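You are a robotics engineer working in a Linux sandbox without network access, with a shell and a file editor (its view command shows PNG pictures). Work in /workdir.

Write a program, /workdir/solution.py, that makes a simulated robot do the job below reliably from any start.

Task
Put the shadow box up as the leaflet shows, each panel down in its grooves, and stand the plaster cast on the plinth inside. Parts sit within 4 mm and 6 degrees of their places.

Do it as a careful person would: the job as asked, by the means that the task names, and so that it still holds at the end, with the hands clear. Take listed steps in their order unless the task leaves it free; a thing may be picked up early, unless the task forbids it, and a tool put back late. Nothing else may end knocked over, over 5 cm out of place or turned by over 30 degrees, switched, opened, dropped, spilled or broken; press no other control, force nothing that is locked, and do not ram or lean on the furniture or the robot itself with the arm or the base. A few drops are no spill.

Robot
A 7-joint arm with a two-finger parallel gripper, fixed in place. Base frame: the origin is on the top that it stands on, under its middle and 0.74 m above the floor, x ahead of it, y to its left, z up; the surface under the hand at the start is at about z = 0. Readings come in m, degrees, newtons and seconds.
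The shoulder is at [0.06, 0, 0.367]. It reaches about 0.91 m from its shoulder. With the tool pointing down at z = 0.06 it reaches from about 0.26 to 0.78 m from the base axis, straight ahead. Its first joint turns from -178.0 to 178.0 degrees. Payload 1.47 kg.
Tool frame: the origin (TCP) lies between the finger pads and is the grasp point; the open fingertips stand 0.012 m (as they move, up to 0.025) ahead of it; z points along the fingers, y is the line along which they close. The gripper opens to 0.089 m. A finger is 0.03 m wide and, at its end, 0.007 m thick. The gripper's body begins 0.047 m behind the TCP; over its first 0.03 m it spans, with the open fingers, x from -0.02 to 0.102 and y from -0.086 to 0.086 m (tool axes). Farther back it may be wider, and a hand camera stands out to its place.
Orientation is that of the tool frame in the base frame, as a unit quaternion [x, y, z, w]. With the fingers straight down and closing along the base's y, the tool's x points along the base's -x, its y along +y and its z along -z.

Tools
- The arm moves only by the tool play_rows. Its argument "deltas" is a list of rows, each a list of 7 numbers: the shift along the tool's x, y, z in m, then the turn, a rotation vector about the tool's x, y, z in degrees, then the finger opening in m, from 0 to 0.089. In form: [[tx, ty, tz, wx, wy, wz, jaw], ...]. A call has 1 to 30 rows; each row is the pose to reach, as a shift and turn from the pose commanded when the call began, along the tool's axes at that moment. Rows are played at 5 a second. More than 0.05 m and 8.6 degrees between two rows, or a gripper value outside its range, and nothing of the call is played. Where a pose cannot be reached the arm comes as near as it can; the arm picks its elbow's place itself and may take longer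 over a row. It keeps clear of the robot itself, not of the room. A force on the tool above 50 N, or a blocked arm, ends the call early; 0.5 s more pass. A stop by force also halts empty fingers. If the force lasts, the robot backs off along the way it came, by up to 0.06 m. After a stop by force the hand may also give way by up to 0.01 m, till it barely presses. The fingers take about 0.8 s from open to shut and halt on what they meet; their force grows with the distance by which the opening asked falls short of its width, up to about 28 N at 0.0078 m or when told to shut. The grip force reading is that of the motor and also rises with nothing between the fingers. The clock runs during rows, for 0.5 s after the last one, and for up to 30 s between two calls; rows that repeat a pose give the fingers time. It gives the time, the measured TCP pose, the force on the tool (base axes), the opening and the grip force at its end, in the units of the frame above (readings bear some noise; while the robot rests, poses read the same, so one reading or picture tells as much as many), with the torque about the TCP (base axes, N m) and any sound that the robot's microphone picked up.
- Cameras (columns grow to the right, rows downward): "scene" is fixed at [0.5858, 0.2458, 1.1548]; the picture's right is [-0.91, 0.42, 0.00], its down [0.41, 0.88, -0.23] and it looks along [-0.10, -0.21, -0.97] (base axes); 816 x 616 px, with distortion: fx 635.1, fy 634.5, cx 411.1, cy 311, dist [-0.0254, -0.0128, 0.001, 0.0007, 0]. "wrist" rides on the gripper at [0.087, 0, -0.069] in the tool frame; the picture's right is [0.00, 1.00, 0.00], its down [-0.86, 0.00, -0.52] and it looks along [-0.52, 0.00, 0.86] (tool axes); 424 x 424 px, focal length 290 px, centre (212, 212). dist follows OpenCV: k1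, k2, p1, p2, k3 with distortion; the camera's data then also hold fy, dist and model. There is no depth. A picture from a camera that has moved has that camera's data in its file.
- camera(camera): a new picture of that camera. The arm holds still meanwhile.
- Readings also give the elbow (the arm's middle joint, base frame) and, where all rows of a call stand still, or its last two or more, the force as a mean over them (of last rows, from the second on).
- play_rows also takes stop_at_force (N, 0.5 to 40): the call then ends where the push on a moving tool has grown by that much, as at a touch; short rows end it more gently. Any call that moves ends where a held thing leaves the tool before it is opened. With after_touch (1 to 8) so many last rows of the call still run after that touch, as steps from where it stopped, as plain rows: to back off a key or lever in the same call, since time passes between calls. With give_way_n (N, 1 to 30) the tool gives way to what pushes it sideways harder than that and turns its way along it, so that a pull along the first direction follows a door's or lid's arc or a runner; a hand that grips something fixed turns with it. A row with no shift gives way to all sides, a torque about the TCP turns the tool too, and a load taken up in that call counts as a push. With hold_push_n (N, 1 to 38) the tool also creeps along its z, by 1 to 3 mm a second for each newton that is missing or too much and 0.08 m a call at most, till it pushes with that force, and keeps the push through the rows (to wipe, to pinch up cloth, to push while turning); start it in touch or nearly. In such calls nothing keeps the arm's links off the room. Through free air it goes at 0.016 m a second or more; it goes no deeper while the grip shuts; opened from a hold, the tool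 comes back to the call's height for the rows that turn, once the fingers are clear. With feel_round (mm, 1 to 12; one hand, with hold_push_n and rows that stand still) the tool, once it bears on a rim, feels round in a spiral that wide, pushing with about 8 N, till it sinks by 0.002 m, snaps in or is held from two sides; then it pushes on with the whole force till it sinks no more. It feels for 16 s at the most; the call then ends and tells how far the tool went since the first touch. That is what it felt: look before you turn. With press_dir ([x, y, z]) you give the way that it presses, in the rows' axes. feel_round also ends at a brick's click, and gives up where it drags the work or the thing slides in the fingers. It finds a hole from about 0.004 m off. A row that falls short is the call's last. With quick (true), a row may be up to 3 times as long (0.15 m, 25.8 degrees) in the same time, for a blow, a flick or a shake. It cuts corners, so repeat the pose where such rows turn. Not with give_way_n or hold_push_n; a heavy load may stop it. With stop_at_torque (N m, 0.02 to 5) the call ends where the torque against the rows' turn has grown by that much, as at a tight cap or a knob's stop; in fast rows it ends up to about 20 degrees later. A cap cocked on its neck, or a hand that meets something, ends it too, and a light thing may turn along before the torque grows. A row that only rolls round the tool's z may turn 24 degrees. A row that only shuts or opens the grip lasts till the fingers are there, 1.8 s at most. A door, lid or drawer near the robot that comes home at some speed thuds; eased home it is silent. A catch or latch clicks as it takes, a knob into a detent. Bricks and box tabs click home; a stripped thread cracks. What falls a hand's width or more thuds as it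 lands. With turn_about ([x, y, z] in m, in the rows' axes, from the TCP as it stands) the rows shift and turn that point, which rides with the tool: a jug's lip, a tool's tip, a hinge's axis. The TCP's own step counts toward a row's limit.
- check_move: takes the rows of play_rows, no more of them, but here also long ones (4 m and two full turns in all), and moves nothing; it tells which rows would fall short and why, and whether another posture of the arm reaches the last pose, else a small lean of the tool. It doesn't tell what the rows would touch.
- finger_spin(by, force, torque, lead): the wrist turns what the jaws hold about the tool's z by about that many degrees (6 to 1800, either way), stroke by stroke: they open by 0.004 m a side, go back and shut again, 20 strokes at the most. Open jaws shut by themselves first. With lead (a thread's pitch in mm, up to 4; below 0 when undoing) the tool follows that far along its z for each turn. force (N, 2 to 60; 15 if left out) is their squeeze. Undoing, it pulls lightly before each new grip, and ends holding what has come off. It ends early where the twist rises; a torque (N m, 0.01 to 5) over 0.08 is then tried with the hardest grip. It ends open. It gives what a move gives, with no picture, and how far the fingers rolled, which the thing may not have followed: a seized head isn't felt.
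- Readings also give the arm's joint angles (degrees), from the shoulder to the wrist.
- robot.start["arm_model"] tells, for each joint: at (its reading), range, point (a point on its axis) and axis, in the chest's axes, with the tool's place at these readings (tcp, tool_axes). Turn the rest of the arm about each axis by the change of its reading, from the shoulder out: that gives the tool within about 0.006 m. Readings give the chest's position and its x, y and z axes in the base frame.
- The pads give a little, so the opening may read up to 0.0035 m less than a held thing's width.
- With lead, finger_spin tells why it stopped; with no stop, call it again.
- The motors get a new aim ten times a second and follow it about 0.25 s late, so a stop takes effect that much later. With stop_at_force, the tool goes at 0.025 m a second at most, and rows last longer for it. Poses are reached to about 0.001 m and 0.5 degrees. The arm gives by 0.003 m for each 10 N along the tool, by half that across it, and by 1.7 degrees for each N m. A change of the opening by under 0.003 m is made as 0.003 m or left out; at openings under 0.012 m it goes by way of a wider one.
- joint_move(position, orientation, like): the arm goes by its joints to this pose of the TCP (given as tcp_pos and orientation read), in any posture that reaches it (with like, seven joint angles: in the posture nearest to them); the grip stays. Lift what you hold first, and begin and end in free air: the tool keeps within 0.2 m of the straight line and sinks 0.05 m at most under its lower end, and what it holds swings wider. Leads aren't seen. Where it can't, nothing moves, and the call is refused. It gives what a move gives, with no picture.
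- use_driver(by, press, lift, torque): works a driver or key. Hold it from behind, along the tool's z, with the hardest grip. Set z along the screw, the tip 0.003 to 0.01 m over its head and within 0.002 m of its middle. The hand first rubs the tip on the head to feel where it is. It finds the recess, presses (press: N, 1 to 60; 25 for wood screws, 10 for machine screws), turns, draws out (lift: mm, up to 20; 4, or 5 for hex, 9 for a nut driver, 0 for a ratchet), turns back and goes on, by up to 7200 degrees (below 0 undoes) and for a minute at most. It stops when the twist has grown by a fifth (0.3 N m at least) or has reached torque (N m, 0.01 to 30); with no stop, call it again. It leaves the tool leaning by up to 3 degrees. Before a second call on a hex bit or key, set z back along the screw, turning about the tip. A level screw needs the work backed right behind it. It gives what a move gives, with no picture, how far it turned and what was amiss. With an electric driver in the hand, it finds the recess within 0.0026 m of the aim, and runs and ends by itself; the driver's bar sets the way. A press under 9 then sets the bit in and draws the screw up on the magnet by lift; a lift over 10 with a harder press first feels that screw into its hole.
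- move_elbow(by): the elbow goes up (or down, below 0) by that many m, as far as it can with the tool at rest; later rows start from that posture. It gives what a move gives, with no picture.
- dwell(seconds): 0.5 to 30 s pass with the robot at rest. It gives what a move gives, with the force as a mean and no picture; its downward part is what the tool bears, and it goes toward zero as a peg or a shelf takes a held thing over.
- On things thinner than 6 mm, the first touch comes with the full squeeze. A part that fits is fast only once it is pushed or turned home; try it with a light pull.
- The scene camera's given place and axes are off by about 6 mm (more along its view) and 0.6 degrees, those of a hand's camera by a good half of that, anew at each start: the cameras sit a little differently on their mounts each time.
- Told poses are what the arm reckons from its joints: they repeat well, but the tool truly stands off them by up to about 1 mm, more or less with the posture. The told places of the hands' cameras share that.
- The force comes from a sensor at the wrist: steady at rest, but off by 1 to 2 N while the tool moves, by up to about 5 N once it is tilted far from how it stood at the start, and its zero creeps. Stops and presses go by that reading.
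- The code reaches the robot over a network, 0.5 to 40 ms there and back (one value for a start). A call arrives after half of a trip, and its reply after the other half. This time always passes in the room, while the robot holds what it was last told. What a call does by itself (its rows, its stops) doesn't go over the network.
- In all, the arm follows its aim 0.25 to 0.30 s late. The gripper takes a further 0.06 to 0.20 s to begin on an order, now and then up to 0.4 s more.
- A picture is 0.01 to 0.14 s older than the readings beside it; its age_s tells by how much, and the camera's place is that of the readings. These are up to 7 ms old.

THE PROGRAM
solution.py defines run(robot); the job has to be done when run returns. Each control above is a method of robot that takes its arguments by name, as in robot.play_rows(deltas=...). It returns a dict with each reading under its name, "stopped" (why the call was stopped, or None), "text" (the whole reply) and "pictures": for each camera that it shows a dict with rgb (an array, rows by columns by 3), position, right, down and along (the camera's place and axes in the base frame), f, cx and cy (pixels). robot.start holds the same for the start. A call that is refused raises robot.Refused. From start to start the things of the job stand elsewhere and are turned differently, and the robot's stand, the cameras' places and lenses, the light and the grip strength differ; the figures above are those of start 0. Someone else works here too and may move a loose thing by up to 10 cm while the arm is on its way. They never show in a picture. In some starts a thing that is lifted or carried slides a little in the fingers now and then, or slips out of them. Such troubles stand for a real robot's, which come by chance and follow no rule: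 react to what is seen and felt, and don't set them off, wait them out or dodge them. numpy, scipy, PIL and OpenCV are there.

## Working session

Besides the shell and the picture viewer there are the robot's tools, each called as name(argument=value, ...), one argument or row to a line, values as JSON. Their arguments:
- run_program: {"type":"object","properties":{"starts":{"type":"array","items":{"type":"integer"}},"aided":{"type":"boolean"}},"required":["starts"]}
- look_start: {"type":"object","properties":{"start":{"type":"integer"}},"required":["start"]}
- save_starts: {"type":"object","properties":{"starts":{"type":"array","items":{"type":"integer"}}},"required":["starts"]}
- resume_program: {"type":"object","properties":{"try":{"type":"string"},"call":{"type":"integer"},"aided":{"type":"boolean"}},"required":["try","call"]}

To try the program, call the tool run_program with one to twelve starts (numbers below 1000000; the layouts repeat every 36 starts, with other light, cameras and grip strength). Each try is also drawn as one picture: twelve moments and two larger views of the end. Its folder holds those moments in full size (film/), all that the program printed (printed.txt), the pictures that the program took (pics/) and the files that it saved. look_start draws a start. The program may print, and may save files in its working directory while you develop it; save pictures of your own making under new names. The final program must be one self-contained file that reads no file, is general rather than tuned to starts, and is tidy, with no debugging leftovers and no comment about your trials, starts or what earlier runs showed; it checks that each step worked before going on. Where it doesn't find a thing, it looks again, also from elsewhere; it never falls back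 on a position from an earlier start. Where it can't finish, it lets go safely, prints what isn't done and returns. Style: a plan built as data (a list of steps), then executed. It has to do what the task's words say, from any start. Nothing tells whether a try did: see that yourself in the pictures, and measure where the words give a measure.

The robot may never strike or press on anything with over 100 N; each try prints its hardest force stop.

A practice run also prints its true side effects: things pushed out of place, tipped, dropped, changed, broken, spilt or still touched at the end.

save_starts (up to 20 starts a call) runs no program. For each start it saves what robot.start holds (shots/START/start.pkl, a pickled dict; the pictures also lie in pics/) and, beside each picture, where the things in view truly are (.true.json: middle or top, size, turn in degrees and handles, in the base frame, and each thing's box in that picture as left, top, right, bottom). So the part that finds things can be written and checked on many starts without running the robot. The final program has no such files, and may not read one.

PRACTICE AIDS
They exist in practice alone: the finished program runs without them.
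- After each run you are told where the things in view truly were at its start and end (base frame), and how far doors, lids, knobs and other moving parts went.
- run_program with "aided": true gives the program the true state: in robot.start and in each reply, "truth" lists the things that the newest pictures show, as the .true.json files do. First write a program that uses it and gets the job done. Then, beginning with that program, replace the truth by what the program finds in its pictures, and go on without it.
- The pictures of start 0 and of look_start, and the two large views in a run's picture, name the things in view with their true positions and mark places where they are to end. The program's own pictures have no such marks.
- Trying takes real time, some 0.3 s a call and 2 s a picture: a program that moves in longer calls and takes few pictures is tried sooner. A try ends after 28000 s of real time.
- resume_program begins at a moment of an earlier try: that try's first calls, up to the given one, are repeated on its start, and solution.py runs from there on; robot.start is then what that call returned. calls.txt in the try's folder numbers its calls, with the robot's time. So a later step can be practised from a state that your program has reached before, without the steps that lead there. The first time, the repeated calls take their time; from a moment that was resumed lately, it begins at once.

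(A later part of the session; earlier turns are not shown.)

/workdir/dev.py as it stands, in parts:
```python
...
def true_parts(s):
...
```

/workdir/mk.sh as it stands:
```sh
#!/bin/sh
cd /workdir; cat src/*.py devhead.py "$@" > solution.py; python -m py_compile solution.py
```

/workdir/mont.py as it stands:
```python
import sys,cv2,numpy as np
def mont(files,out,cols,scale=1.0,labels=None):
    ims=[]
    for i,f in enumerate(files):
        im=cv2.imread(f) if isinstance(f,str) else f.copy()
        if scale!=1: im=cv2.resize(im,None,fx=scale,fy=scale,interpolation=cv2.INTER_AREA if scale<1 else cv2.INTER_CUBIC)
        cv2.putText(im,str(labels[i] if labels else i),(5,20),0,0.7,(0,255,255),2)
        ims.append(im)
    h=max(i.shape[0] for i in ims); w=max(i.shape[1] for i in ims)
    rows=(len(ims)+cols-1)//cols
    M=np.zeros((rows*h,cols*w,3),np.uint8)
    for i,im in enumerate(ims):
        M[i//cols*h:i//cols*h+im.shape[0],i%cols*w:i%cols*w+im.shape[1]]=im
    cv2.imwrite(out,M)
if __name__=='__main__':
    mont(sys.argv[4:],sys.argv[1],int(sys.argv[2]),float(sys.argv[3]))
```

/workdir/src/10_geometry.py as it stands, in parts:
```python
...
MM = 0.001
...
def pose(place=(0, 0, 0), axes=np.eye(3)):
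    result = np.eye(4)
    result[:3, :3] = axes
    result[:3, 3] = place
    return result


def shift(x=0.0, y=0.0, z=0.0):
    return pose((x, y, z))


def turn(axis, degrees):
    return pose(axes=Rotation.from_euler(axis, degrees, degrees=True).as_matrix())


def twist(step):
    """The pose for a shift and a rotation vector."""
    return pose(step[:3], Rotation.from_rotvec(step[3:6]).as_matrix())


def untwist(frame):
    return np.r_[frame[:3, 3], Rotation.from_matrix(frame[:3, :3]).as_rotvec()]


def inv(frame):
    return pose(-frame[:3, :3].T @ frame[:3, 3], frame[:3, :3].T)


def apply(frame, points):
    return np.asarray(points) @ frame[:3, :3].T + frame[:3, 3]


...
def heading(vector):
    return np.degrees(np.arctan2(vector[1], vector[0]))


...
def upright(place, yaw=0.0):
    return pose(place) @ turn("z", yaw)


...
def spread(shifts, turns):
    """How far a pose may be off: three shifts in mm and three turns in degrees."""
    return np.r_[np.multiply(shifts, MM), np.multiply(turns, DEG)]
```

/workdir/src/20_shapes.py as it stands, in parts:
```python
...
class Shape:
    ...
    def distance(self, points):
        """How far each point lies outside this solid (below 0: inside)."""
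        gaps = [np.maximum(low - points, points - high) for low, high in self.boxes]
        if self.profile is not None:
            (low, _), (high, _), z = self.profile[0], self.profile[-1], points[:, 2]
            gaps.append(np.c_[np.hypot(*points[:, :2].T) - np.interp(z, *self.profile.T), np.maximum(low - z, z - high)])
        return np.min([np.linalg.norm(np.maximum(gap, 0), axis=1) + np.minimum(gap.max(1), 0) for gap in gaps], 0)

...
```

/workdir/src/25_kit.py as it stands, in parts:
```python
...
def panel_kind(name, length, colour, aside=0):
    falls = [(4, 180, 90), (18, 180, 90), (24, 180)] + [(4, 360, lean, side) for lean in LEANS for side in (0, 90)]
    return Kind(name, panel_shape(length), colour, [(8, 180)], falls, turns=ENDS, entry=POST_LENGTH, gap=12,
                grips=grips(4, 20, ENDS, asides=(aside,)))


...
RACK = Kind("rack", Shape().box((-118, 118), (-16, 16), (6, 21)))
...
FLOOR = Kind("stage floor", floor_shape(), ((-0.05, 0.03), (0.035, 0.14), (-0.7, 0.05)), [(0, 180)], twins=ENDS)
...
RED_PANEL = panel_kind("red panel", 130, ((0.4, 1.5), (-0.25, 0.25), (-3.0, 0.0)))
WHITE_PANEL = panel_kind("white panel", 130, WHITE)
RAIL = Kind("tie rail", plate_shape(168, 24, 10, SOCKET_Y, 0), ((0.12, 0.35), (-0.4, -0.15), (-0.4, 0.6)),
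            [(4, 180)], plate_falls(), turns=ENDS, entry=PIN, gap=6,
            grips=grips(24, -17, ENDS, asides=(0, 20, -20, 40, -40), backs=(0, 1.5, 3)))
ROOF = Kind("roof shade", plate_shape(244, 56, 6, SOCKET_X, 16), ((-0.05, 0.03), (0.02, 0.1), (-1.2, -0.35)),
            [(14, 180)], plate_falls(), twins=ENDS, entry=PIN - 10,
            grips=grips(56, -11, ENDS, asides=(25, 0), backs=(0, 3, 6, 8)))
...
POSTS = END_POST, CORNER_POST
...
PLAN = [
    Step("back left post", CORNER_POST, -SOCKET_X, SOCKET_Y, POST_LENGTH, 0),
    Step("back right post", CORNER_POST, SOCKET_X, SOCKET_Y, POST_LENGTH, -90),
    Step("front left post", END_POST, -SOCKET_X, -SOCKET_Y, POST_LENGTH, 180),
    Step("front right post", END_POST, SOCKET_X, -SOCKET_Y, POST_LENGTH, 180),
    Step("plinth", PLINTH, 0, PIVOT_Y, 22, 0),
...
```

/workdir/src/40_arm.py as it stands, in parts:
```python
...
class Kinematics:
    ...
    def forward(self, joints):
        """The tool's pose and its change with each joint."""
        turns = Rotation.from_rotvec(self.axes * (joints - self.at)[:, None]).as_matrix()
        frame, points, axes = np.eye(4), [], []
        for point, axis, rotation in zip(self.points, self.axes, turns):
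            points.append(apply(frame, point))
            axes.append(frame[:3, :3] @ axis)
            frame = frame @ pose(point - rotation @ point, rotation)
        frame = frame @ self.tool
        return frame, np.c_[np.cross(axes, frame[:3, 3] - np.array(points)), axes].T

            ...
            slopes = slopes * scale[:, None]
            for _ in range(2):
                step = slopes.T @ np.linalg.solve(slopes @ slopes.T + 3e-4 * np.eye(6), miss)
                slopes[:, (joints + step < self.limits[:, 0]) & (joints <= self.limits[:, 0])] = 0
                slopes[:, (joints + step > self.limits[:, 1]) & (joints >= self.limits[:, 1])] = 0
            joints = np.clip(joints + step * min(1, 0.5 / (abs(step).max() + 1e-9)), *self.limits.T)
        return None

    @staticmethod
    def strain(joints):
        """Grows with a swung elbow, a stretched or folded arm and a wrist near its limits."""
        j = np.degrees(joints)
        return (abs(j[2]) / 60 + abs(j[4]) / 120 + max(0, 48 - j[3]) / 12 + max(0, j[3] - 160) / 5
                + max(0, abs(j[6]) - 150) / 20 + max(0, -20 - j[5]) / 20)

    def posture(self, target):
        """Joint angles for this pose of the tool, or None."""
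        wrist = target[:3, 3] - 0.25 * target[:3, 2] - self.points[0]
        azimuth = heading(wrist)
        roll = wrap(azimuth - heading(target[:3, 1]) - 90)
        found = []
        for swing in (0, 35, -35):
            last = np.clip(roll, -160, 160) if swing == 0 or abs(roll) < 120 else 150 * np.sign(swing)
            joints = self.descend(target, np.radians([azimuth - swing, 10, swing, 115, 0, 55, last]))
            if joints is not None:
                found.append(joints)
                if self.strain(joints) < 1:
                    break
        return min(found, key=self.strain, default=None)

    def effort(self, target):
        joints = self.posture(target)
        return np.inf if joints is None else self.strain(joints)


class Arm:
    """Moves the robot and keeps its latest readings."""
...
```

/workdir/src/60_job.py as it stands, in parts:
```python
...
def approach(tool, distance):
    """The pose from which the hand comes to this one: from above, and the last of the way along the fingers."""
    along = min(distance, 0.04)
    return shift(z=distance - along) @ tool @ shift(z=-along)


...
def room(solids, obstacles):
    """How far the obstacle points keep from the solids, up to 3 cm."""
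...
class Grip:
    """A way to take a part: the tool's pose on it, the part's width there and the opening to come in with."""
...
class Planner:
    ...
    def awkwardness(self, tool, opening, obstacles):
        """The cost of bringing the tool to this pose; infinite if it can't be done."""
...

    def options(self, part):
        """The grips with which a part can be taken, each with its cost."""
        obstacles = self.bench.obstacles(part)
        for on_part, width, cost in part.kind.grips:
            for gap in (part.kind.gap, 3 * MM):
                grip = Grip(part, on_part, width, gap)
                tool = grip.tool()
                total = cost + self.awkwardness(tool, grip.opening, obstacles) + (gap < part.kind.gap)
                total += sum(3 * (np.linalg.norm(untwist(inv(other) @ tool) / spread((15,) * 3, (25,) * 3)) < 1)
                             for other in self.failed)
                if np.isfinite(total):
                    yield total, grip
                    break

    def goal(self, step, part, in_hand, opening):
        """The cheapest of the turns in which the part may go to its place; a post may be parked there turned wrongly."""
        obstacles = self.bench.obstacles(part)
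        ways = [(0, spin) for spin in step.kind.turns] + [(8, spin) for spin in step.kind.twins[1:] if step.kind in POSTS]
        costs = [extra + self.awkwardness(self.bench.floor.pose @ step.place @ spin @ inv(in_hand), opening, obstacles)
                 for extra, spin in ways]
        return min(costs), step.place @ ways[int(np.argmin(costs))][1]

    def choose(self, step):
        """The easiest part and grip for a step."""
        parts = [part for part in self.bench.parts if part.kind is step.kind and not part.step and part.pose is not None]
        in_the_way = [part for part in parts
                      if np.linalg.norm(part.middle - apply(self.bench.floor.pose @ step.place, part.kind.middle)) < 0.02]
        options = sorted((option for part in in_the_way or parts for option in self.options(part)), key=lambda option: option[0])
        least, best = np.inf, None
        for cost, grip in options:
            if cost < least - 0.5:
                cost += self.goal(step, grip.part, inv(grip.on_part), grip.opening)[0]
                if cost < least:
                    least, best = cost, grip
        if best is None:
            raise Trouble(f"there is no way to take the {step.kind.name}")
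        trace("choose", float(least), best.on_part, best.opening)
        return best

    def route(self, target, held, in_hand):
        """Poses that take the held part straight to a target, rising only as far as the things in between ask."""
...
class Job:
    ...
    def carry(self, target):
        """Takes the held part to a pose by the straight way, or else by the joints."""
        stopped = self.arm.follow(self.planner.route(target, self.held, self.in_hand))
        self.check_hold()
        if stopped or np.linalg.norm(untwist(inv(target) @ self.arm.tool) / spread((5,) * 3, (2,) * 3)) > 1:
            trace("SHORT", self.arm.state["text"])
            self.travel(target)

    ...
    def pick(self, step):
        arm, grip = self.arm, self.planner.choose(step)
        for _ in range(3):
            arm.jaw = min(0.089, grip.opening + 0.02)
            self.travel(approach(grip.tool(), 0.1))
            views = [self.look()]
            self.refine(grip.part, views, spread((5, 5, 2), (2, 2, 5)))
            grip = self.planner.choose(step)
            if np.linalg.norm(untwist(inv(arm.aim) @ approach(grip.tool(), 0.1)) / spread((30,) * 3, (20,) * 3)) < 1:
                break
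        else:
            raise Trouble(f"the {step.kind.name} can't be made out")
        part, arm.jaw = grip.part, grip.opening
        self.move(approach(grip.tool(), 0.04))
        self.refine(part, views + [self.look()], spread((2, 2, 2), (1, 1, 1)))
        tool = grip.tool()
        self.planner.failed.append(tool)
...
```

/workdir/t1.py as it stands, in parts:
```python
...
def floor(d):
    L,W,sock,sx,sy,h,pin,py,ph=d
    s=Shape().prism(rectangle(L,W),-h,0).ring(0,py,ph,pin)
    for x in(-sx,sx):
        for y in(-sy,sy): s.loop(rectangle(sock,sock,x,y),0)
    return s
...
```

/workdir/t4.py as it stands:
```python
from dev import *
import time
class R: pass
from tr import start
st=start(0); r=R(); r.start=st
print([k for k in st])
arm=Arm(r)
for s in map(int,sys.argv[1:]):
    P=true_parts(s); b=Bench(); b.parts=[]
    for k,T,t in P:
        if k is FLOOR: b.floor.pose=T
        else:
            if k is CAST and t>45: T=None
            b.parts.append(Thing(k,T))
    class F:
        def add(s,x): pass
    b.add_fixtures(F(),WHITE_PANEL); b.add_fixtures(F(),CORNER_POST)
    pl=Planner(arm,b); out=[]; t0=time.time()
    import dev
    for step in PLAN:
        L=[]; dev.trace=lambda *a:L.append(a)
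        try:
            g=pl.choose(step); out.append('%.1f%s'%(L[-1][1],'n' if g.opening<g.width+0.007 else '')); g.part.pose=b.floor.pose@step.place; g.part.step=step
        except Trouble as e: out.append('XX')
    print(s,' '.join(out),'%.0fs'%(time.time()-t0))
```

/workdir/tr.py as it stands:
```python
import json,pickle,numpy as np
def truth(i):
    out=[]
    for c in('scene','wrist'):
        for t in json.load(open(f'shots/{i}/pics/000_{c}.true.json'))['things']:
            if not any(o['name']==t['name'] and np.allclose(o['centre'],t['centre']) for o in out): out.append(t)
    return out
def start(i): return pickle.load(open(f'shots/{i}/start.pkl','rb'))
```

```bash
cd /workdir && python - <<'E'
p='src/10_geometry.py'; s=open(p).read()
s=s.replace("    return pose(step[:3], Rotation.from_rotvec(step[3:6]).as_matrix())","    return pose(step[:3], cv2.Rodrigues(np.array(step[3:6], float))[0])")
open(p,'w').write(s)
p='src/40_arm.py'; s=open(p).read()
old=s[s.index('        turns = Rotation.from_rotvec(self.axes'):s.index('    @staticmethod\n    def strain')]
new='''        rotation, offset, points, axes = np.eye(3), np.zeros(3), np.empty((7, 3)), np.empty((7, 3))
        for i, angle in enumerate(joints - self.at):
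            points[i], axes[i] = rotation @ self.points[i] + offset, rotation @ self.axes[i]
            rotation = rotation @ cv2.Rodrigues(self.axes[i] * angle)[0]
            offset = points[i] - rotation @ self.points[i]
        frame = pose(offset, rotation) @ self.tool
        return frame, np.hstack([np.cross(axes, frame[:3, 3] - points), axes]).T

    def descend(self, target, joints):
        scale = np.array([1, 1, 1, 0.3, 0.3, 0.3])
        low, high = self.limits.T
        for _ in range(30):
            frame, slopes = self.forward(joints)
            miss = scale * np.append(target[:3, 3] - frame[:3, 3], cv2.Rodrigues(target[:3, :3] @ frame[:3, :3].T)[0])
            if miss @ miss < (0.3 * MM) ** 2:
                return joints
            slopes = slopes * scale[:, None]
            for _ in range(2):
                step = slopes.T @ np.linalg.solve(slopes @ slopes.T + 3e-4 * np.eye(6), miss)
                slopes[:, (step < 0) & (joints <= low) | (step > 0) & (joints >= high)] = 0
            joints = np.clip(joints + step * min(1, 0.5 / (abs(step).max() + 1e-9)), low, high)
        return None

'''
s=s.replace(old,new); open(p,'w').write(s)
p='src/60_job.py'; s=open(p).read()
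old=s[s.index('    def options(self'):s.index('    def goal(self')]
new='''    def rate(self, part, on_part, width, obstacles):
        """The cost of taking a part like this, with the fingers coming in closer to it where there is little room."""
        for gap in (part.kind.gap, 3 * MM):
            grip = Grip(part, on_part, width, gap)
            tool = grip.tool()
            cost = self.awkwardness(tool, grip.opening, obstacles) + (gap < part.kind.gap)
            if np.isfinite(cost):
                break
        return cost + 3 * sum(apart(other, tool, 15, 25) < 1 for other in self.failed), grip

'''
s=s.replace(old,new)
old=s[s.index('        options = sorted((option'):s.index('        if best is None:')]
new='''        least, best = np.inf, None
        for part in in_the_way or parts:
            obstacles = self.bench.obstacles(part)
            for on_part, width, cost in sorted(step.kind.grips, key=lambda way: way[2]):
                if cost < least - 0.2:
                    extra, grip = self.rate(part, on_part, width, obstacles)
                    cost += extra
                if cost < least - 0.2:
                    cost += self.goal(step, part, inv(on_part), grip.opening)[0]
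                if cost < least - 0.2:
                    least, best = cost, grip
'''
s=s.replace(old,new)
old=s[s.index('        ways = [(0, spin)'):s.index('    def choose(self')]
new='''        ways = [(0, spin) for spin in step.kind.turns] + [(8, spin) for spin in step.kind.twins[1:] if step.kind in POSTS]
        least, best = np.inf, step.place
        for cost, spin in ways:
            if cost < least - 0.2:
                cost += self.awkwardness(self.bench.floor.pose @ step.place @ spin @ inv(in_hand), opening, obstacles)
                if cost < least:
                    least, best = cost, step.place @ spin
        return least, best

'''
s=s.replace(old,new)
s=s.replace("np.linalg.norm(untwist(inv(target) @ self.arm.tool) / spread((5,) * 3, (2,) * 3)) > 1","apart(target, self.arm.tool, 5, 2) > 1")
s=s.replace("np.linalg.norm(untwist(inv(arm.aim) @ approach(grip.tool(), 0.1)) / spread((30,) * 3, (20,) * 3)) < 1","apart(arm.aim, approach(grip.tool(), 0.1), 30, 20) < 1")
open(p,'w').write(s)
p='src/10_geometry.py'; s=open(p).read()
s=s.rstrip()+'''


def apart(first, second, millimetres, degrees):
    """How far two poses differ, in units of this shift and this turn."""
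    return np.linalg.norm(untwist(inv(first) @ second) / spread((millimetres,) * 3, (degrees,) * 3))


'''
open(p,'w').write(s)
E
export OMP_NUM_THREADS=1 OPENBLAS_NUM_THREADS=1; timeout 500 python -u t4.py $(seq 0 17) > tmp/o1 & timeout 500 python -u t4.py $(seq 18 35) > tmp/o2; wait; cat tmp/o1 tmp/o2 | grep -v stopped
```

```text
0 3.2 0.0 0.0 0.7 0.6 0.0 0.0 1.4 1.6 0.4 0.0 0.0 9s
1 0.2 1.3 0.0 0.7 0.6 0.0 0.2 0.0 0.4 0.0 XX 0.0 4s
2 0.0 2.6 0.0 0.2 0.6 0.0 0.1 0.5 1.2 0.0 0.0 0.9 5s
3 0.3 3.6 0.0 0.7 0.6 0.0 0.0 2.1 2.8 0.0 0.4 0.0 5s
4 3.0 0.6 0.0 0.7 0.6 0.0 0.0 1.9 2.0 0.0 0.0 0.0 7s
5 0.0 1.3 0.0 0.7 0.6 0.1 0.0 2.0 2.3 0.0 1.9 0.0 6s
6 2.5 0.6 0.3 0.6 0.8 0.0 0.0 3.2 1.9 1.1 0.0 0.0 5s
7 1.2 2.8 1.3 0.6 0.6 0.0 0.0 2.1 2.4 0.0 0.4 0.0 9s
8 0.0 0.9 0.0 0.0 0.6 2.1 0.0 1.4 2.4 0.5 0.0 0.0 7s
9 2.2 0.0 0.0 0.0 0.6 0.0 0.0 2.8 2.0 1.8 0.6 0.0 8s
10 3.0 0.0 3.0 0.0 1.1 0.3 0.0 XX 0.8 4.8 0.0 0.0 13s
11 0.0 1.6 0.0 0.8 0.7 2.0 0.0 0.6 1.5 0.0 1.6 0.0 8s
12 0.0 0.7 1.8 0.0 0.6 0.0 0.0 1.4 3.7 0.0 0.0 0.0 7s
13 0.6 1.2 0.0 0.7 0.6 0.3 0.0 0.5 1.3 1.1 0.0 0.0 7s
14 0.0 1.1 1.5 0.5 0.6 0.0 0.0 0.3 1.6 0.0 XX 0.0 8s
15 0.2 2.0 0.0 1.9 0.6 0.0 0.0 1.7 2.1 0.0 0.0 0.0 8s
16 3.5 0.1 0.8 0.0 0.6 0.4 0.0 4.4 1.6 2.6 1.6 0.0 7s
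17 3.3 2.0 0.0 0.8 0.6 XX 0.0 2.0 1.2 1.3 XX 0.0 8s
18 0.0 3.3 0.0 0.7 0.6 0.9 0.0 0.1 2.1 0.0 0.4 0.0 6s
19 4.5 0.0 1.5 0.0 0.6 0.0 0.0 4.6 1.7 3.8 3.8n 0.0 7s
20 0.0 1.4 0.0 1.6 0.6 0.1 0.0 2.1 3.5 0.0 0.7 0.0 8s
21 0.0 1.2 1.3 0.7 0.6 0.0 0.0 XX 1.2 0.0 0.0 0.0 8s
22 0.0 1.5 0.0 3.2 0.6 0.1 0.1 0.5 6.4 0.1 3.6 0.0 7s
23 1.1 2.0 0.0 0.7 0.6 0.0 0.0 2.1 2.4 0.0 0.0 0.0 7s
24 0.0 2.9 0.0 4.2 3.3 7.0 0.3 1.5 XX 1.3 XX 1.6 30s
25 0.4 3.5 0.0 0.7 0.6 0.0 0.0 2.1 3.7 0.0 1.1 0.0 7s
26 0.4 3.6 0.0 0.7 0.6 XX 0.0 1.5 1.7 0.0 0.1 1.1 5s
27 0.0 2.8 0.0 0.1 0.6 0.0 0.0 1.0 2.3 0.0 0.0 0.0 4s
28 1.3 1.9 1.7 0.7 0.6 0.1 0.0 1.5 1.6 0.0 0.0 2.7 10s
29 1.5 2.0 0.0 0.6 0.9 0.0 0.0 2.2 2.4 0.0 0.0 0.0 5s
30 0.0 1.4 0.0 3.8 1.6 1.2 0.0 0.0 XX 0.0 4.4 0.1 21s
31 1.4 2.3 0.0 0.7 0.6 XX 0.6 2.0 2.9 0.1 0.5 0.0 10s
32 0.0 3.2 0.0 0.7 0.9 0.0 0.0 1.8 2.1 0.0 0.0 1.3 5s
33 0.7 3.0 0.0 1.5 3.0 4.4 0.0 1.3 2.5 0.0 0.9 0.0 7s
34 3.9 1.4 0.0 0.3 0.6 2.7 0.9 1.9 1.4 2.1 0.9 0.4 11s
35 0.0 1.2 1.7 0.7 0.6 XX 0.0 2.1 3.9 0.0 0.0 1.4 8s
```

```bash
cd /workdir && cat > tmp/a.py <<'E'
import sys; sys.path.insert(0,'/workdir')
from dev import *
from tr import start
class R: pass
r=R(); r.start=start(0); arm=Arm(r); K=arm.kinematics
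print(np.degrees(K.limits).round())
for s,kind in ((10,RED_PANEL),(21,RED_PANEL),(24,WHITE_PANEL),(30,WHITE_PANEL),(22,WHITE_PANEL)):
    P=true_parts(s); F=[T for k,T,t in P if k is FLOOR][0]; Q=[T for k,T,t in P if k is kind]
    if not Q: print(s,'no truth'); continue
    step=[a for a in PLAN if a.kind is kind][0]
    for name,T in (('pick',Q[0]),('put',F@step.place)):
        print(s,name,T[:3,3],[[round(K.effort(shift(z=h)@T@g[0]),1) for h in (0,0.1,0.18)] for g in kind.grips], round(heading(T[:3,0])-heading(T[:3,3])))
for s in range(36):
    P=true_parts(s); posts=np.array([T[:3,3]*[1,1,0] for k,T,t in P if k in POSTS]); rack=upright(posts.mean(0),heading(np.linalg.svd(posts-posts.mean(0))[2][0]))
    rails=[T for k,T,t in P if k is RAIL]; roof=[T for k,T,t in P if k is ROOF][0]
    for i,T in enumerate(rails):
        g=[]
        for x in (-0.07,-0.04,0,0.04,0.07):
            pts=apply(T,[[x+dx,sy*0.012,-0.002] for dx in(-0.015,0,0.015) for sy in(1,-1)])
            g.append(int(1000*RACK.shape.distance(apply(inv(rack),pts)).min()))
        d2=RAIL.shape.distance(apply(inv(rails[1-i])@T,RAIL.skin)).min(); d3=ROOF.shape.distance(apply(inv(roof)@T,RAIL.skin)).min()
        if g[2]<20 or d2<0.015 or d3<0.015: print(s,'rail-rack',g,'rail %d roof %d'%(d2*1000,d3*1000),'z %.3f'%T[2,3])
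E
python tmp/a.py
```

```text
[[-168.  168.]
 [-109.  111.]
 [-168.  168.]
 [   4.  174.]
 [-168.  168.]
 [ -88.  171.]
 [-168.  168.]]
10 pick [0.1  0.34 0.16] [[np.float64(0.0), np.float64(0.0), np.float64(0.0)], [np.float64(0.0), np.float64(0.0), np.float64(0.0)]] -208
10 put [0.23 0.09 0.17] [[inf, np.float64(2.6), np.float64(0.1)], [inf, np.float64(2.6), np.float64(0.1)]] 96
21 no truth
24 pick [0.29 0.07 0.16] [[np.float64(3.5), np.float64(2.0), np.float64(0.8)], [np.float64(3.5), np.float64(1.5), np.float64(0.0)]] -190
24 put [ 0.18 -0.09  0.17] [[inf, np.float64(3.9), np.float64(0.9)], [inf, np.float64(3.9), np.float64(0.9)]] -85
30 pick [0.17 0.28 0.16] [[np.float64(1.1), np.float64(0.3), np.float64(0.3)], [np.float64(0.8), np.float64(0.0), np.float64(0.0)]] -195
30 put [0.26 0.04 0.17] [[inf, np.float64(2.5), np.float64(0.0)], [inf, np.float64(2.5), np.float64(0.0)]] -51
22 pick [0.32 0.08 0.16] [[np.float64(2.6), np.float64(1.3), np.float64(0.7)], [np.float64(2.0), np.float64(0.7), np.float64(0.0)]] 166
22 put [ 0.25 -0.11  0.17] [[np.float64(4.4), np.float64(2.0), np.float64(0.0)], [np.float64(4.4), np.float64(2.0), np.float64(0.0)]] -74
1 rail-rack [13, 12, 11, 9, 8] rail 50 roof 110 z 0.016
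2 rail-rack [112, 83, 47, 27, 27] rail 96 roof 12 z 0.016
3 rail-rack [80, 85, 93, 102, 108] rail 42 roof 11 z 0.016
5 rail-rack [49, 23, 16, 18, 36] rail 52 roof 91 z 0.016
14 rail-rack [15, 14, 12, 10, 9] rail 35 roof 109 z 0.016
17 rail-rack [13, 12, 12, 11, 11] rail 133 roof 111 z 0.016
19 rail-rack [22, 19, 15, 11, 9] rail 25 roof 100 z 0.016
27 rail-rack [48, 40, 31, 21, 17] rail 11 roof 71 z 0.016
27 rail-rack [90, 90, 90, 90, 90] rail 12 roof 35 z 0.016
34 rail-rack [27, 25, 24, 23, 23] rail 14 roof 100 z 0.016
34 rail-rack [65, 64, 63, 63, 62] rail 14 roof 60 z 0.016
```

```bash
cd /workdir && python - <<'E'
p='src/40_arm.py'; s=open(p).read()
old=s[s.index('        for swing in (0, 35, -35):'):s.index('            joints = self.descend(target, np.radians')]
new='''        for swing in (0, 35, -35) if np.linalg.norm(wrist[:2]) > 0.3 else (0, 45, -45, 90, -90, 120, -120):
            last = np.clip(roll, -160, 160) if swing == 0 or abs(roll) < 120 else 150 * np.sign(swing)
'''
s=s.replace(old,new).replace("if self.strain(joints) < 1:","if self.strain(joints) < 1 + abs(swing) / 60:")
open(p,'w').write(s)
p='src/25_kit.py'; s=open(p).read()
s=s.replace("asides=(0, 20, -20, 40, -40), backs=(0, 1.5, 3))","asides=(0, 15, -15, 30, -30), backs=(0, 2, 4.5))")
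s=s.replace("asides=(aside,))","asides=(aside, aside + 25, aside - 25))")
open(p,'w').write(s)
p='src/60_job.py'; s=open(p).read()
s=s.replace("for gap in (part.kind.gap, 3 * MM):","for gap in (part.kind.gap, 2.5 * MM):")
open(p,'w').write(s)
E
export OMP_NUM_THREADS=1 OPENBLAS_NUM_THREADS=1; timeout 500 python -u t4.py 1 10 14 22 > tmp/o1 & timeout 500 python -u t4.py 17 24 30 > tmp/o2; wait; cat tmp/o1 tmp/o2 | grep -v stopped; ./mk.sh
```

```text
1 0.2 1.3 0.0 0.7 0.6 0.0 0.2 0.0 0.4 0.0 4.6n 0.0 6s
10 3.0 0.0 3.0 0.0 1.1 0.3 0.0 XX 0.8 4.8 0.0 0.0 22s
14 0.0 1.1 1.5 0.5 0.6 0.0 0.0 0.3 1.6 0.0 4.6n 1.8 9s
22 0.0 1.5 0.0 3.2 0.6 0.1 0.1 0.5 6.1 0.1 3.7 0.0 9s
17 3.3 2.0 0.0 0.8 0.6 XX 0.0 2.0 1.2 1.3 4.6n 0.0 11s
24 0.0 2.9 0.0 4.2 3.3 7.0 0.3 1.5 XX 1.3 XX 1.6 69s
30 0.0 1.4 0.0 3.9 1.6 1.2 0.0 0.0 5.4 0.0 4.4 0.1 30s
```

run_program(
  starts=[36,60],
  aided=true,
)

```text
start 36: the program ran to its end; ended at 388 s after 235 calls; force stops 1, the hardest at 50 N; side effects: none; picture: runs/014_start36/film.png
truly, at the start (base frame, m): stage floor middle [0.412, 0.066, 0.014], turned 59.0 degrees; corner post middle [0.797, -0.126, 0.099], turned 136.0 degrees; corner post middle [0.707, -0.219, 0.099], turned 136.0 degrees; end post middle [0.752, -0.173, 0.099], turned 136.0 degrees; end post middle [0.661, -0.265, 0.099], turned 136.0 degrees; back panel middle [0.104, 0.353, 0.083], turned -137.0 degrees; side panel middle [0.166, 0.287, 0.083], turned -137.0 degrees; side panel middle [0.227, 0.221, 0.083], turned -137.0 degrees; tie rail middle [0.7, -0.138, 0.011], turned 46.0 degrees; tie rail middle [0.643, -0.115, 0.011], turned -134.0 degrees; roof shade middle [0.575, -0.076, 0.017], turned -134.0 degrees; turning plinth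 middle [0.35, 0.37, 0.017], turned 143.0 degrees; plaster cast middle [0.222, 0.497, 0.052], turned 5.0 degrees; leaflet middle [0.289, -0.328, 0.133], turned 134.0 degrees; parts board middle [0.639, -0.139, 0.011], turned 136.0 degrees
truly, at the end (base frame, m): stage floor middle [0.412, 0.066, 0.014], turned 59.0 degrees; corner post middle [0.406, 0.198, 0.096], turned -31.0 degrees; corner post middle [0.294, 0.009, 0.096], turned 59.0 degrees; end post middle [0.53, 0.124, 0.096], turned -122.0 degrees; end post middle [0.417, -0.065, 0.096], turned -121.0 degrees; back panel middle [0.351, 0.104, 0.093], turned -121.0 degrees; side panel middle [0.357, -0.028, 0.093], turned 149.0 degrees; side panel middle [0.469, 0.161, 0.093], turned -31.0 degrees; tie rail middle [0.654, -0.219, 0.011], turned 46.0 degrees; tie rail middle [0.356, -0.029, 0.173], turned 149.0 degrees; roof shade middle [0.575, -0.076, 0.017], turned -134.0 degrees; turning plinth middle [0.422, 0.06, 0.029], turned 126.0 degrees; plaster cast middle [0.422, 0.059, 0.08], turned 65.0 degrees; leaflet middle [0.289, -0.328, 0.133], turned 134.0 degrees; parts board middle [0.639, -0.139, 0.011], turned 136.0 degrees
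t352 v49 pick: share 0.27 sup 169 [11.85 0.74 1.96 0.21 -3.97 0.12]
left tie rail: the tie rail isn't where it was
== left tie rail
  t360 v52 review: stage floor share 0.91 sup 119 [ 1.6 0.3 -0.62 0.23 -0.2 0.02]
  t360 v52 review: red panel share 0.00 sup 0 [ 0. 0. 0. 0. 0. -0.]
  t360 v52 review: back panel share 0.63 sup 17 [-0.02 1.54 0.41 -0.02 -0.13 0.85]
  t360 v52 review: white panel share 0.77 sup 89 [-0.01 -1.18 -0.33 -0.05 0.01 -0.37]
  t360 v52 review: end post share 0.89 sup 28 [-0.57 -0.79 -0.08 -0.06 0.01 -0.37]
  t360 v52 review: end post share 0.82 sup 123 [-1.2 -0.4 -0.92 0.18 0.32 -0.08]
  t360 v52 review: corner post share 0.00 sup 0 [ 0. 0. 0. -0. 0. -0.]
  t360 v52 review: corner post share 0.79 sup 42 [-0.41 1.18 0.07 0.08 0.06 -0.07]
  t360 v52 review: roof shade share 0.75 sup 151 [-1.21 -0.11 0.03 -0.26 -0.34 0.03]
  t360 v52 review: tie rail share 0.93 sup 108 [ 0.72 1. -0.64 0.07 -0.18 0.09]
  t360 v52 review: plinth share 0.76 sup 44 [ 0.8 0.03 -0.1 0.1 -0.07 0. ]
  t360 v52 review: cast share 0.88 sup 83 [ 0.2 -0.51 0.13 -0.3 -0.02 0. ]
  t360 v52 find: tie rail 1.9125 [ 657.76 -217.89 9.7 -1.1 -4.86 45.92]
  t360 v52    fit: share 0.90 sup 134 [ 655.02 -217.8 12.65 -3.2 -2.65 46. ]
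== left tie rail
  t360 v52 choose: 0.3926 [ 0. 0. 17. 180. 0. 0.] 0.0360
  t368 v53 pick: share 0.97 sup 175 [-0.9 1.35 0.17 0.09 0.51 0.13]
  t368 v53 choose: 0.3983 [ 0. 0. 17. 180. 0. 0.] 0.0360
  t369 v54 pick: share 0.91 sup 349 [-0.01 0.12 -0.05 0.23 -0.16 0.02]
  t374 v54 grip: 0.0241 [-0.6, -0.2, 0.4]
  t375 v54 route: [0.06 0.06 0.06 0.06 0.06 0.2  0.23 0.23 0.23 0.23 0.23 0.23 0.23 0.23 0.23]
  t380 v55 TRUTH: tie rail [ 0.68 -0.07 -0.91] 0
  t380 v55 held: share 0.88 sup 138 [ 0.14 -0.39 -0.09 0.04 -0.01 0.13]
  t380 v55 built: share 0.59 sup 329 [-0.65 -0.92 -0. -0.01 -0.01 -0.11]
  t380 v55    plinth: share 0.81 sup 61 [0.88 0.6 ]
  t381 v55 above: [  0.49   0.11 -25.87]
  t383 v55 enter: [  0.09  -0.09 -11.77] [-0.2, 0.0, -0.2] False
  t385 v55 home: [-0.41  0.31  0.03] [-0.3, -0.2, 0.1] True
  t388 v56 check: share 0.95 sup 160 [-0.16 0.41 -0.45 0.03 0.37 0.02]
== right tie rail
right tie rail: there is no way to take the tie rail
== right tie rail
right tie rail: there is no way to take the tie rail
== right tie rail
right tie rail: there is no way to take the tie rail
== right tie rail
right tie rail: there is no way to take the tie rail
stopped: the right tie rail couldn't be fitted
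not done: right tie rail
not done: roof shade

start 60: the program ran to its end; ended at 636 s after 157 calls; force stops 0; side effects: none; picture: runs/014_start60/film.png
truly, at the start (base frame, m): stage floor middle [0.279, -0.132, 0.014], turned 158.0 degrees; corner post middle [0.422, -0.566, 0.099], turned 93.0 degrees; corner post middle [0.292, -0.573, 0.099], turned 93.0 degrees; end post middle [0.357, -0.569, 0.099], turned 93.0 degrees; end post middle [0.227, -0.576, 0.099], turned 93.0 degrees; back panel middle [0.284, 0.248, 0.083], turned -177.0 degrees; side panel middle [0.289, 0.158, 0.083], turned -177.0 degrees; side panel middle [0.294, 0.068, 0.083], turned -177.0 degrees; tie rail middle [0.335, -0.519, 0.011], turned 0.0 degrees; tie rail middle [0.362, -0.438, 0.011], turned -1.0 degrees; roof shade middle [0.292, -0.378, 0.017], turned -177.0 degrees; turning plinth middle [0.427, 0.077, 0.017], turned 11.0 degrees; plaster cast middle [0.303, 0.122, 0.052], turned 6.0 degrees; parts board middle [0.297, -0.468, 0.011], turned 93.0 degrees; leaflet middle [-0.065, -0.415, 0.133], turned 90.0 degrees
truly, at the end (base frame, m): stage floor middle [0.279, -0.132, 0.014], turned 158.0 degrees; corner post middle [0.151, -0.158, 0.096], turned 68.0 degrees; corner post middle [0.355, -0.24, 0.096], turned 158.0 degrees; end post middle [0.408, -0.106, 0.096], turned -22.0 degrees; back panel middle [0.284, 0.248, 0.083], turned -177.0 degrees; side panel middle [0.289, 0.158, 0.083], turned -177.0 degrees; side panel middle [0.294, 0.068, 0.083], turned -177.0 degrees; tie rail middle [0.335, -0.519, 0.011], turned 0.0 degrees; tie rail middle [0.362, -0.438, 0.011], turned -1.0 degrees; roof shade middle [0.292, -0.378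, 0.017], turned -177.0 degrees; turning plinth middle [0.427, 0.077, 0.017], turned 11.0 degrees; parts board middle [0.329, 0.162, 0.014], turned 93.0 degrees
   back right post: share 0.88 sup 89 [-0.02  0.1 ]
  t191 v27 above: [  0.15  -0.7  -19.93]
  t193 v27 enter: [-0.15 -0.8  -6.63] [0.2, -0.2, -0.7] False
  t195 v27 home: [ 0.1  -0.51  0.28] [-0.1, 0.0, 0.3] True
  t198 v28 check: share 0.93 sup 59 [ 0.18 0.27 -1.21 -0.18 0.11 0.27]
== plinth
  t198 v28 choose: 3.1372 [ 0. 0. 2. 180. 0. 0.] 0.0740
  t235 v29 pick: share 0.74 sup 162 [-3.31 -1.45 -0.39 0.35 -1.12 0.16]
  t235 v29 choose: 3.6359 [ 0. 0. 2. 46.59 -173.87 -0. ] 0.0740
  t272 v30 pick: share 0.73 sup 162 [ 2.21 1.49 0.64 -0.34 1.35 -0.06]
  t272 v30 choose: 3.2080 [ 0. 0. 2. 180. 0. 0.] 0.0740
  t308 v31 pick: share 0.72 sup 162 [-1.86 -1.27 -0.65 0.44 -1.45 -0.03]
  t308 v31 choose: 3.6331 [ 0. 0. 2. 46.59 -173.87 -0. ] 0.0740
plinth: the plinth can't be made out
== plinth
  t308 v31 choose: 3.6331 [ 0. 0. 2. 46.59 -173.87 -0. ] 0.0740
  t344 v32 pick: share 0.73 sup 161 [ 2.1 1.29 0.67 -0.66 1.06 -0.13]
  t344 v32 choose: 3.2513 [ 0. 0. 2. 180. 0. 0.] 0.0740
  t381 v33 pick: share 0.73 sup 162 [-2.05 -1.5 -0.76 0.8 -1.43 -0.21]
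  t381 v33 choose: 3.6191 [ 0. 0. 2. 46.59 -173.87 -0. ] 0.0740
  t417 v34 pick: share 0.73 sup 163 [ 2.25 1.72 0.79 -0.74 1.6 0.16]
  t417 v34 choose: 3.2056 [ 0. 0. 2. 180. 0. 0.] 0.0740
plinth: the plinth can't be made out
== plinth
  t417 v34 choose: 3.2056 [ 0. 0. 2. 180. 0. 0.] 0.0740
  t454 v35 pick: share 0.73 sup 162 [-2.74 -1.65 -0.93 0.53 -1.32 -0.43]
  t454 v35 choose: 3.6301 [ 0. 0. 2. 46.59 -173.87 -0. ] 0.0740
  t490 v36 pick: share 0.72 sup 163 [ 2.86 1.74 0.83 -0.58 1.59 0.03]
  t490 v36 choose: 3.1615 [ 0. 0. 2. 180. 0. 0.] 0.0740
  t527 v37 pick: share 0.73 sup 162 [-2.41 -1.48 -0.95 0.67 -2.04 0.04]
  t527 v37 choose: 3.6202 [ 0. 0. 2. 46.59 -173.87 -0. ] 0.0740
plinth: the plinth can't be made out
== plinth
  t527 v37 choose: 3.6202 [ 0. 0. 2. 46.59 -173.87 -0. ] 0.0740
  t563 v38 pick: share 0.71 sup 163 [ 2.31 1.38 0.92 -0.65 1.56 -0.22]
  t563 v38 choose: 3.2400 [ 0. 0. 2. 180. 0. 0.] 0.0740
  t600 v39 pick: share 0.74 sup 162 [-2.39 -1.46 -1.13 0.37 -1.4 -0.07]
  t600 v39 choose: 3.6248 [ 0. 0. 2. 46.59 -173.87 -0. ] 0.0740
  t636 v40 pick: share 0.70 sup 162 [ 2.51 1.17 0.72 -0.82 2.26 -0.23]
  t636 v40 choose: 3.1260 [ 0. 0. 2. 180. 0. 0.] 0.0740
plinth: the plinth can't be made out
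stopped: the plinth couldn't be fitted
not done: plinth
not done: plaster cast
not done: back panel
not done: red panel
not done: white panel
not done: left tie rail
not done: right tie rail
not done: roof shade
```

```bash
cd /workdir && grep -vE "route|    (back|front|plinth)|find|   fit|review" runs/014_start36/printed.txt | cut -c1-170 | head -150 | awk 'NR<3 || NR>38'; grep -E "find|fit" runs/014_start60/printed.txt | cut -c1-100
```

```text
  t32 v10 cal: share 0.75 sup 1237 [-0.44 -1.19 -1.15 0.18 0.22 0.08]
== back left post
  t142 v21 home: [-0.23  0.57 -0.31] [-0.4, -0.4, 0.5] True
  t145 v22 check: share 0.87 sup 93 [ 0.16 0.51 0.71 -0.04 0.02 -0.19]
== front right post
  t145 v22 choose: 0.7200 [ 0. 0. -15. -0. -168. -0.] 0.0400
  t151 v23 pick: share 0.94 sup 68 [ 1.73 0.68 0.63 -0.47 0.05 -2.92]
  t151 v23 choose: 0.7284 [ 0. 0. -15. -0. -168. -0.] 0.0400
  t152 v24 pick: share 0.88 sup 164 [-0.13 -0.02 0.16 -0.03 0.02 0.11]
  t157 v24 grip: 0.0241 [-0.2, -0.4, -0.2]
  t163 v25 TRUTH: end post [-0.65  0.45 -0.36] 1
  t163 v25 held: share 0.77 sup 77 [ 1.26 -0.48 -0.85 -0.28 -0.77 -0.29]
  t163 v25 built: share 0.83 sup 304 [-0.01 1.13 -0.01 -0.02 0.02 -0.2 ]
  t164 v25 above: [ -0.16   0.31 -20.09]
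  t166 v25 enter: [-0.44  0.41 -5.89] [-0.3, -0.1, -0.5] False
  t167 v25 home: [-1.06 -0.06 -1.19] [-0.3, 0.1, 0.4] True
  t171 v26 check: share 0.92 sup 81 [ 0.31 0.03 -0.35 0.15 0.41 -0.26]
== plinth
  t171 v26 choose: 0.6760 [ 0. 0. 2. 180. 0. 0.] 0.0740
  t182 v27 pick: share 0.77 sup 163 [-2.23 -1.82 -0.35 0.15 -1.49 0.17]
  t182 v27 choose: 0.6474 [ 0. 0. 2. 180. 0. 0.] 0.0740
  t189 v28 pick: share 0.61 sup 332 [ 0.04 0.23 0.33 -0. -0.07 0. ]
  t194 v28 grip: 0.0577 [-0.2, -0.3, 0.1]
  t202 v29 TRUTH: turning plinth [ 1.67  0.55 -0.9 ] 0
  t202 v29 held: share 0.54 sup 167 [-0.2 -0.52 -1.08 -0.46 2.04 0.02]
  t202 v29 built: share 0.84 sup 100 [-0.17 0.54 0.01 -0.01 0.01 -0.09]
  t203 v29 above: [ -0.12  -0.83 -15.15]
  t205 v29 enter: [ 0.03 -0.19 -0.95] [-0.2, 0.4, 0.0] True
  t208 v30 check: share 0.66 sup 131 [ 0.99 0.67 -0.47 -0.06 -0.52 -0.01]
== plaster cast
  t208 v30 choose: 0.0083 [ 0. 0. -38. 180. 0. 0.] 0.0615
  t214 v31 pick: share 0.88 sup 109 [ 0.34 -0.87 2.34 -0.18 0.13 -0.24]
  t214 v31 choose: 0.0052 [ 0. 0. -38. 180. 0. 0.] 0.0615
  t215 v32 pick: share 0.76 sup 277 [-0.07 -0.03 -0.34 0.16 0.04 0.02]
  t220 v32 grip: 0.0455 [-0.4, 0.0, -0.1]
  t229 v33 TRUTH: plaster cast [-1.47  0.73  0.85] 0
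  t229 v33 held: share 0.60 sup 153 [ 0.73 -0.62 -0.67 -0.67 -0.92 -0.01]
  t229 v33 built: share 0.64 sup 264 [-0.4 0.51 -0.16 0.01 0.01 0.15]
  t230 v33 above: [ -0.53  -0.6  -12.36]
  t232 v33 enter: [-0.43 -0.2  -1.66] [-0.4, 0.7, -0.3] True
  t236 v34 check: share 0.83 sup 115 [-0.06 -0.57 1.81 -0.1 -0.32 0. ]
== back panel
  t236 v34 choose: 0.0541 [ 35. 0. -20. 180. 0. 0.] 0.0280
  t240 v35 pick: share 0.82 sup 119 [-2.34 -0.87 -0.51 -0.74 -0.35 -0.49]
  t240 v35 choose: 0.0338 [ 35. 0. -20. 180. 0. 0.] 0.0280
  t241 v36 pick: share 0.74 sup 286 [ 0.07 -0.05 -0.33 0.1 0.05 0.07]
  t246 v36 grip: 0.0041 [-0.1, 0.1, -0.1]
  t252 v37 TRUTH: back panel [ 0.38  0.6  -2.46] 0
  t252 v37 side: share 0.78 sup 100 [ 0.01 -0.48 -0.01 -0.05 0. 0.18]
  t252 v37 corners: [ 0. -2.]
  t252 v37 ends: [ 0.23 -0.48 0.14 -0.05 -0.11 0.18]
  t252 v37 built: share 0.66 sup 477 [-0.45 0.75 0. -0.03 -0.01 0.07]
  t256 v37 above: [   0.03   -0.2  -155.81]
  t258 v37 enter: [   0.03   -0.6  -141.41] [-0.3, 0.2, -0.7] False
  t265 v37 home: [-0.15 -0.56  2.74] [-0.5, -0.2, 0.3] True
  t268 v38 check: share 0.47 sup 148 [ 0.17 -0.95 -1. 0.21 0.15 0.29]
== red panel
  t268 v38 choose: 1.0409 [ 25. 0. -20. 180. 0. 0.] 0.0280
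  t272 v39 pick: share 0.62 sup 117 [-1.57 -1.68 -1.15 -0.41 0.47 -0.34]
  t272 v39 choose: 1.0360 [ 25. 0. -20. 180. 0. 0.] 0.0280
  t273 v40 pick: share 0.67 sup 244 [-0.47 -0.23 -2.68 0.24 -0.4 0.04]
  t278 v40 grip: 0.0041 [-0.6, 0.0, -0.1]
  t284 v41 TRUTH: side panel [ 2.25  0.26 -5.61] 0
  t284 v41 side: share 0.81 sup 117 [ 0.01 -0.42 -0.01 -0.05 0. 0.09]
  t284 v41 corners: [1.5 3.5]
  t284 v41 ends: [-0.55 -0.42 -0.66 -0.05 -0.13 0.09]
  t284 v41 built: share 0.67 sup 510 [ 0.33 0.06 -0.04 -0. 0.01 0.01]
  t287 v41 above: [  -0.13   -0.52 -156.04]
  t289 v41 enter: [  -0.23   -0.32 -142.04] [-0.8, 0.0, -0.5] False
  t296 v41 home: [ 1.27 -0.56  4.06] [-1.0, 0.5, -0.8] False
  t299 v42 check: share 0.46 sup 76 [ 0.03 4.17 0.14 -0.86 -0. -0.27]
== white panel
  t299 v42 choose: 1.6235 [ 0. 0. -20. 180. 0. 0.] 0.0280
  t303 v43 pick: share 0.54 sup 120 [-0.26 0.24 -3.19 -0.59 0.05 0.77]
  t303 v43 choose: 1.6124 [ 0. 0. -20. 180. 0. 0.] 0.0280
  t306 v44 pick: share 0.64 sup 252 [ -2.78 -0.23 -11.15 0.39 -0.85 -0.13]
  t310 v44 grip: 0.0041 [-0.8, 0.1, -0.2]
  t316 v45 TRUTH: side panel [  1.12  -0.53 -12.78] 1
  t316 v45 side: share 0.55 sup 105 [-0.01 -0.02 -0.01 0.21 0. 0. ]
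  t316 v45 corners: [ 0. 11.]
  t316 v45 ends: [-1.24 -0.02 -0.83 0.21 0.63 -0. ]
  t316 v45 built: share 0.62 sup 609 [-0.18 0.14 0.03 0.04 0. -0.08]
  t320 v45 above: [  -0.68   -0.49 -155.88]
  t322 v45 enter: [  -0.78   -0.59 -142.18] [-0.4, 0.0, -0.5] False
  t328 v45 home: [-0.88 -0.09  4.02] [-0.6, -0.3, -0.6] False
  t332 v46 check: share 0.64 sup 92 [ 0.02 0.47 -0.01 -0.1 0.02 -0.6 ]
== left tie rail
  t332 v46 choose: 0.3932 [ 0. 0. 17. 180. 0. 0.] 0.0360
  t337 v47 pick: share 0.96 sup 176 [-0.77 2.03 -1.03 -0.11 0.43 0.1 ]
  t337 v47 choose: 0.3957 [ 0. 0. 17. 180. 0. 0.] 0.0360
  t338 v48 pick: share 0.54 sup 347 [ 0.01 0.02 -0.3 0.06 0.13 0.02]
  t341 v48 met: [-1.05 -1.22  8.78] [-0.5, 0.9, 1.1]
  t343 v48 met: [-0.61 -3.89  8.85] [-1.3, 0.8, 1.7]
left tie rail: the fingers met something on their way to the tie rail
== left tie rail
  t344 v48 choose: 0.3973 [ 0. 0. 17. 0. 180. 0.] 0.0360
  t352 v49 pick: share 0.27 sup 169 [11.85 0.74 1.96 0.21 -3.97 0.12]
left tie rail: the tie rail isn't where it was
== left tie rail
== left tie rail
  t360 v52 choose: 0.3926 [ 0. 0. 17. 180. 0. 0.] 0.0360
  t368 v53 pick: share 0.97 sup 175 [-0.9 1.35 0.17 0.09 0.51 0.13]
  t368 v53 choose: 0.3983 [ 0. 0. 17. 180. 0. 0.] 0.0360
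  t369 v54 pick: share 0.91 sup 349 [-0.01 0.12 -0.05 0.23 -0.16 0.02]
  t374 v54 grip: 0.0241 [-0.6, -0.2, 0.4]
  t380 v55 TRUTH: tie rail [ 0.68 -0.07 -0.91] 0
  t380 v55 held: share 0.88 sup 138 [ 0.14 -0.39 -0.09 0.04 -0.01 0.13]
  t380 v55 built: share 0.59 sup 329 [-0.65 -0.92 -0. -0.01 -0.01 -0.11]
  t381 v55 above: [  0.49   0.11 -25.87]
  t383 v55 enter: [  0.09  -0.09 -11.77] [-0.2, 0.0, -0.2] False
  t385 v55 home: [-0.41  0.31  0.03] [-0.3, -0.2, 0.1] True
  t388 v56 check: share 0.95 sup 160 [-0.16 0.41 -0.45 0.03 0.37 0.02]
== right tie rail
right tie rail: there is no way to take the tie rail
  t14 v6 find: stage floor 1.6533 [ 280.81 -126.34 19.6 0.85 -2.01 158.13]
  t31 v10 find: leaflet 0.9933 [-120.48 -413.89 261.53 24.96 -23.54 -87.47]
  t31 v10 find: red panel 1.2686 [286.54 158.18 158.16 1.81 -1.57 2.74]
  t31 v10    fit: share 0.37 sup 153 [288.85 158.11 152.52 2.9 0.49 3.28]
  t31 v10 find: back panel 1.2556 [282.67 248.89 157.08 1.51 -1.39 3.42]
  t31 v10    fit: share 0.57 sup 113 [283.48 246.59 156.7 2.59 -0.08 3.14]
  t31 v10 find: white panel 2.3374 [293.01 67.67 158.35 1.72 -0.62 2.96]
  t31 v10    fit: share 0.66 sup 303 [293.89 66.54 158.18 2.26 -0.49 2.53]
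  t31 v10 find: end post 2.4137 [ 227.77 -574.93 168.12 0.85 0.38 3.38]
  t31 v10    fit: share 0.68 sup 135 [ 227.49 -574.46 170.92 -0.38 0.59 4.38]
  t31 v10 find: end post 1.8623 [ 356.02 -569.49 168.8 1.12 -0.67 5.38]
  t31 v10    fit: share 0.71 sup 88 [ 357.44 -568.23 170.78 0.2 0.79 94.52]
  t31 v10 find: corner post 1.7822 [ 291.98 -567.58 170.64 -1.06 -0.04 3.19]
  t31 v10    fit: share 0.78 sup 140 [ 292.59 -571.43 171.58 0.46 0.75 95.19]
  t31 v10 find: corner post 1.6436 [ 419.11 -561.54 168.68 -1.83 -1.9 4.98]
  t31 v10    fit: share 0.71 sup 123 [ 422.48 -565.22 170.99 0.33 1.23 93.21]
  t31 v10 find: roof shade 2.1489 [ 292.99 -377.83 20.89 3.64 0.64 2.61]
  t31 v10    fit: share 0.57 sup 419 [ 293.27 -377.32 19.8 0.13 0.58 -177.22]
  t31 v10 find: tie rail 3.0959 [ 337.1 -520.54 17.5 0.19 0.25 0.14]
  t31 v10    fit: share 0.75 sup 252 [ 336.67 -519.08 15.51 -1.01 0.03 -0.21]
  t31 v10 find: tie rail 2.4470 [ 362.46 -439.78 16.89 2.85 -2.56 177.57]
  t31 v10    fit: share 0.82 sup 199 [ 362.92 -436.94 16.06 0.17 -0.62 178.58]
  t31 v10 find: plinth 1.7515 [429.29 78.15 26.47 -0.57 1.82 7.23]
  t31 v10    fit: share 0.65 sup 135 [428.22 78.44 27.06 0.08 0.22 7.34]
  t31 v10 find: cast 1.1630 [303.06 124.56 96.91 0.42 0.04 8.97]
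  t31 v10    fit: share 0.49 sup 20 [302.42 124.91 97.17 1.05 -0.48 8.95]
stopped: the plinth couldn't be fitted
```

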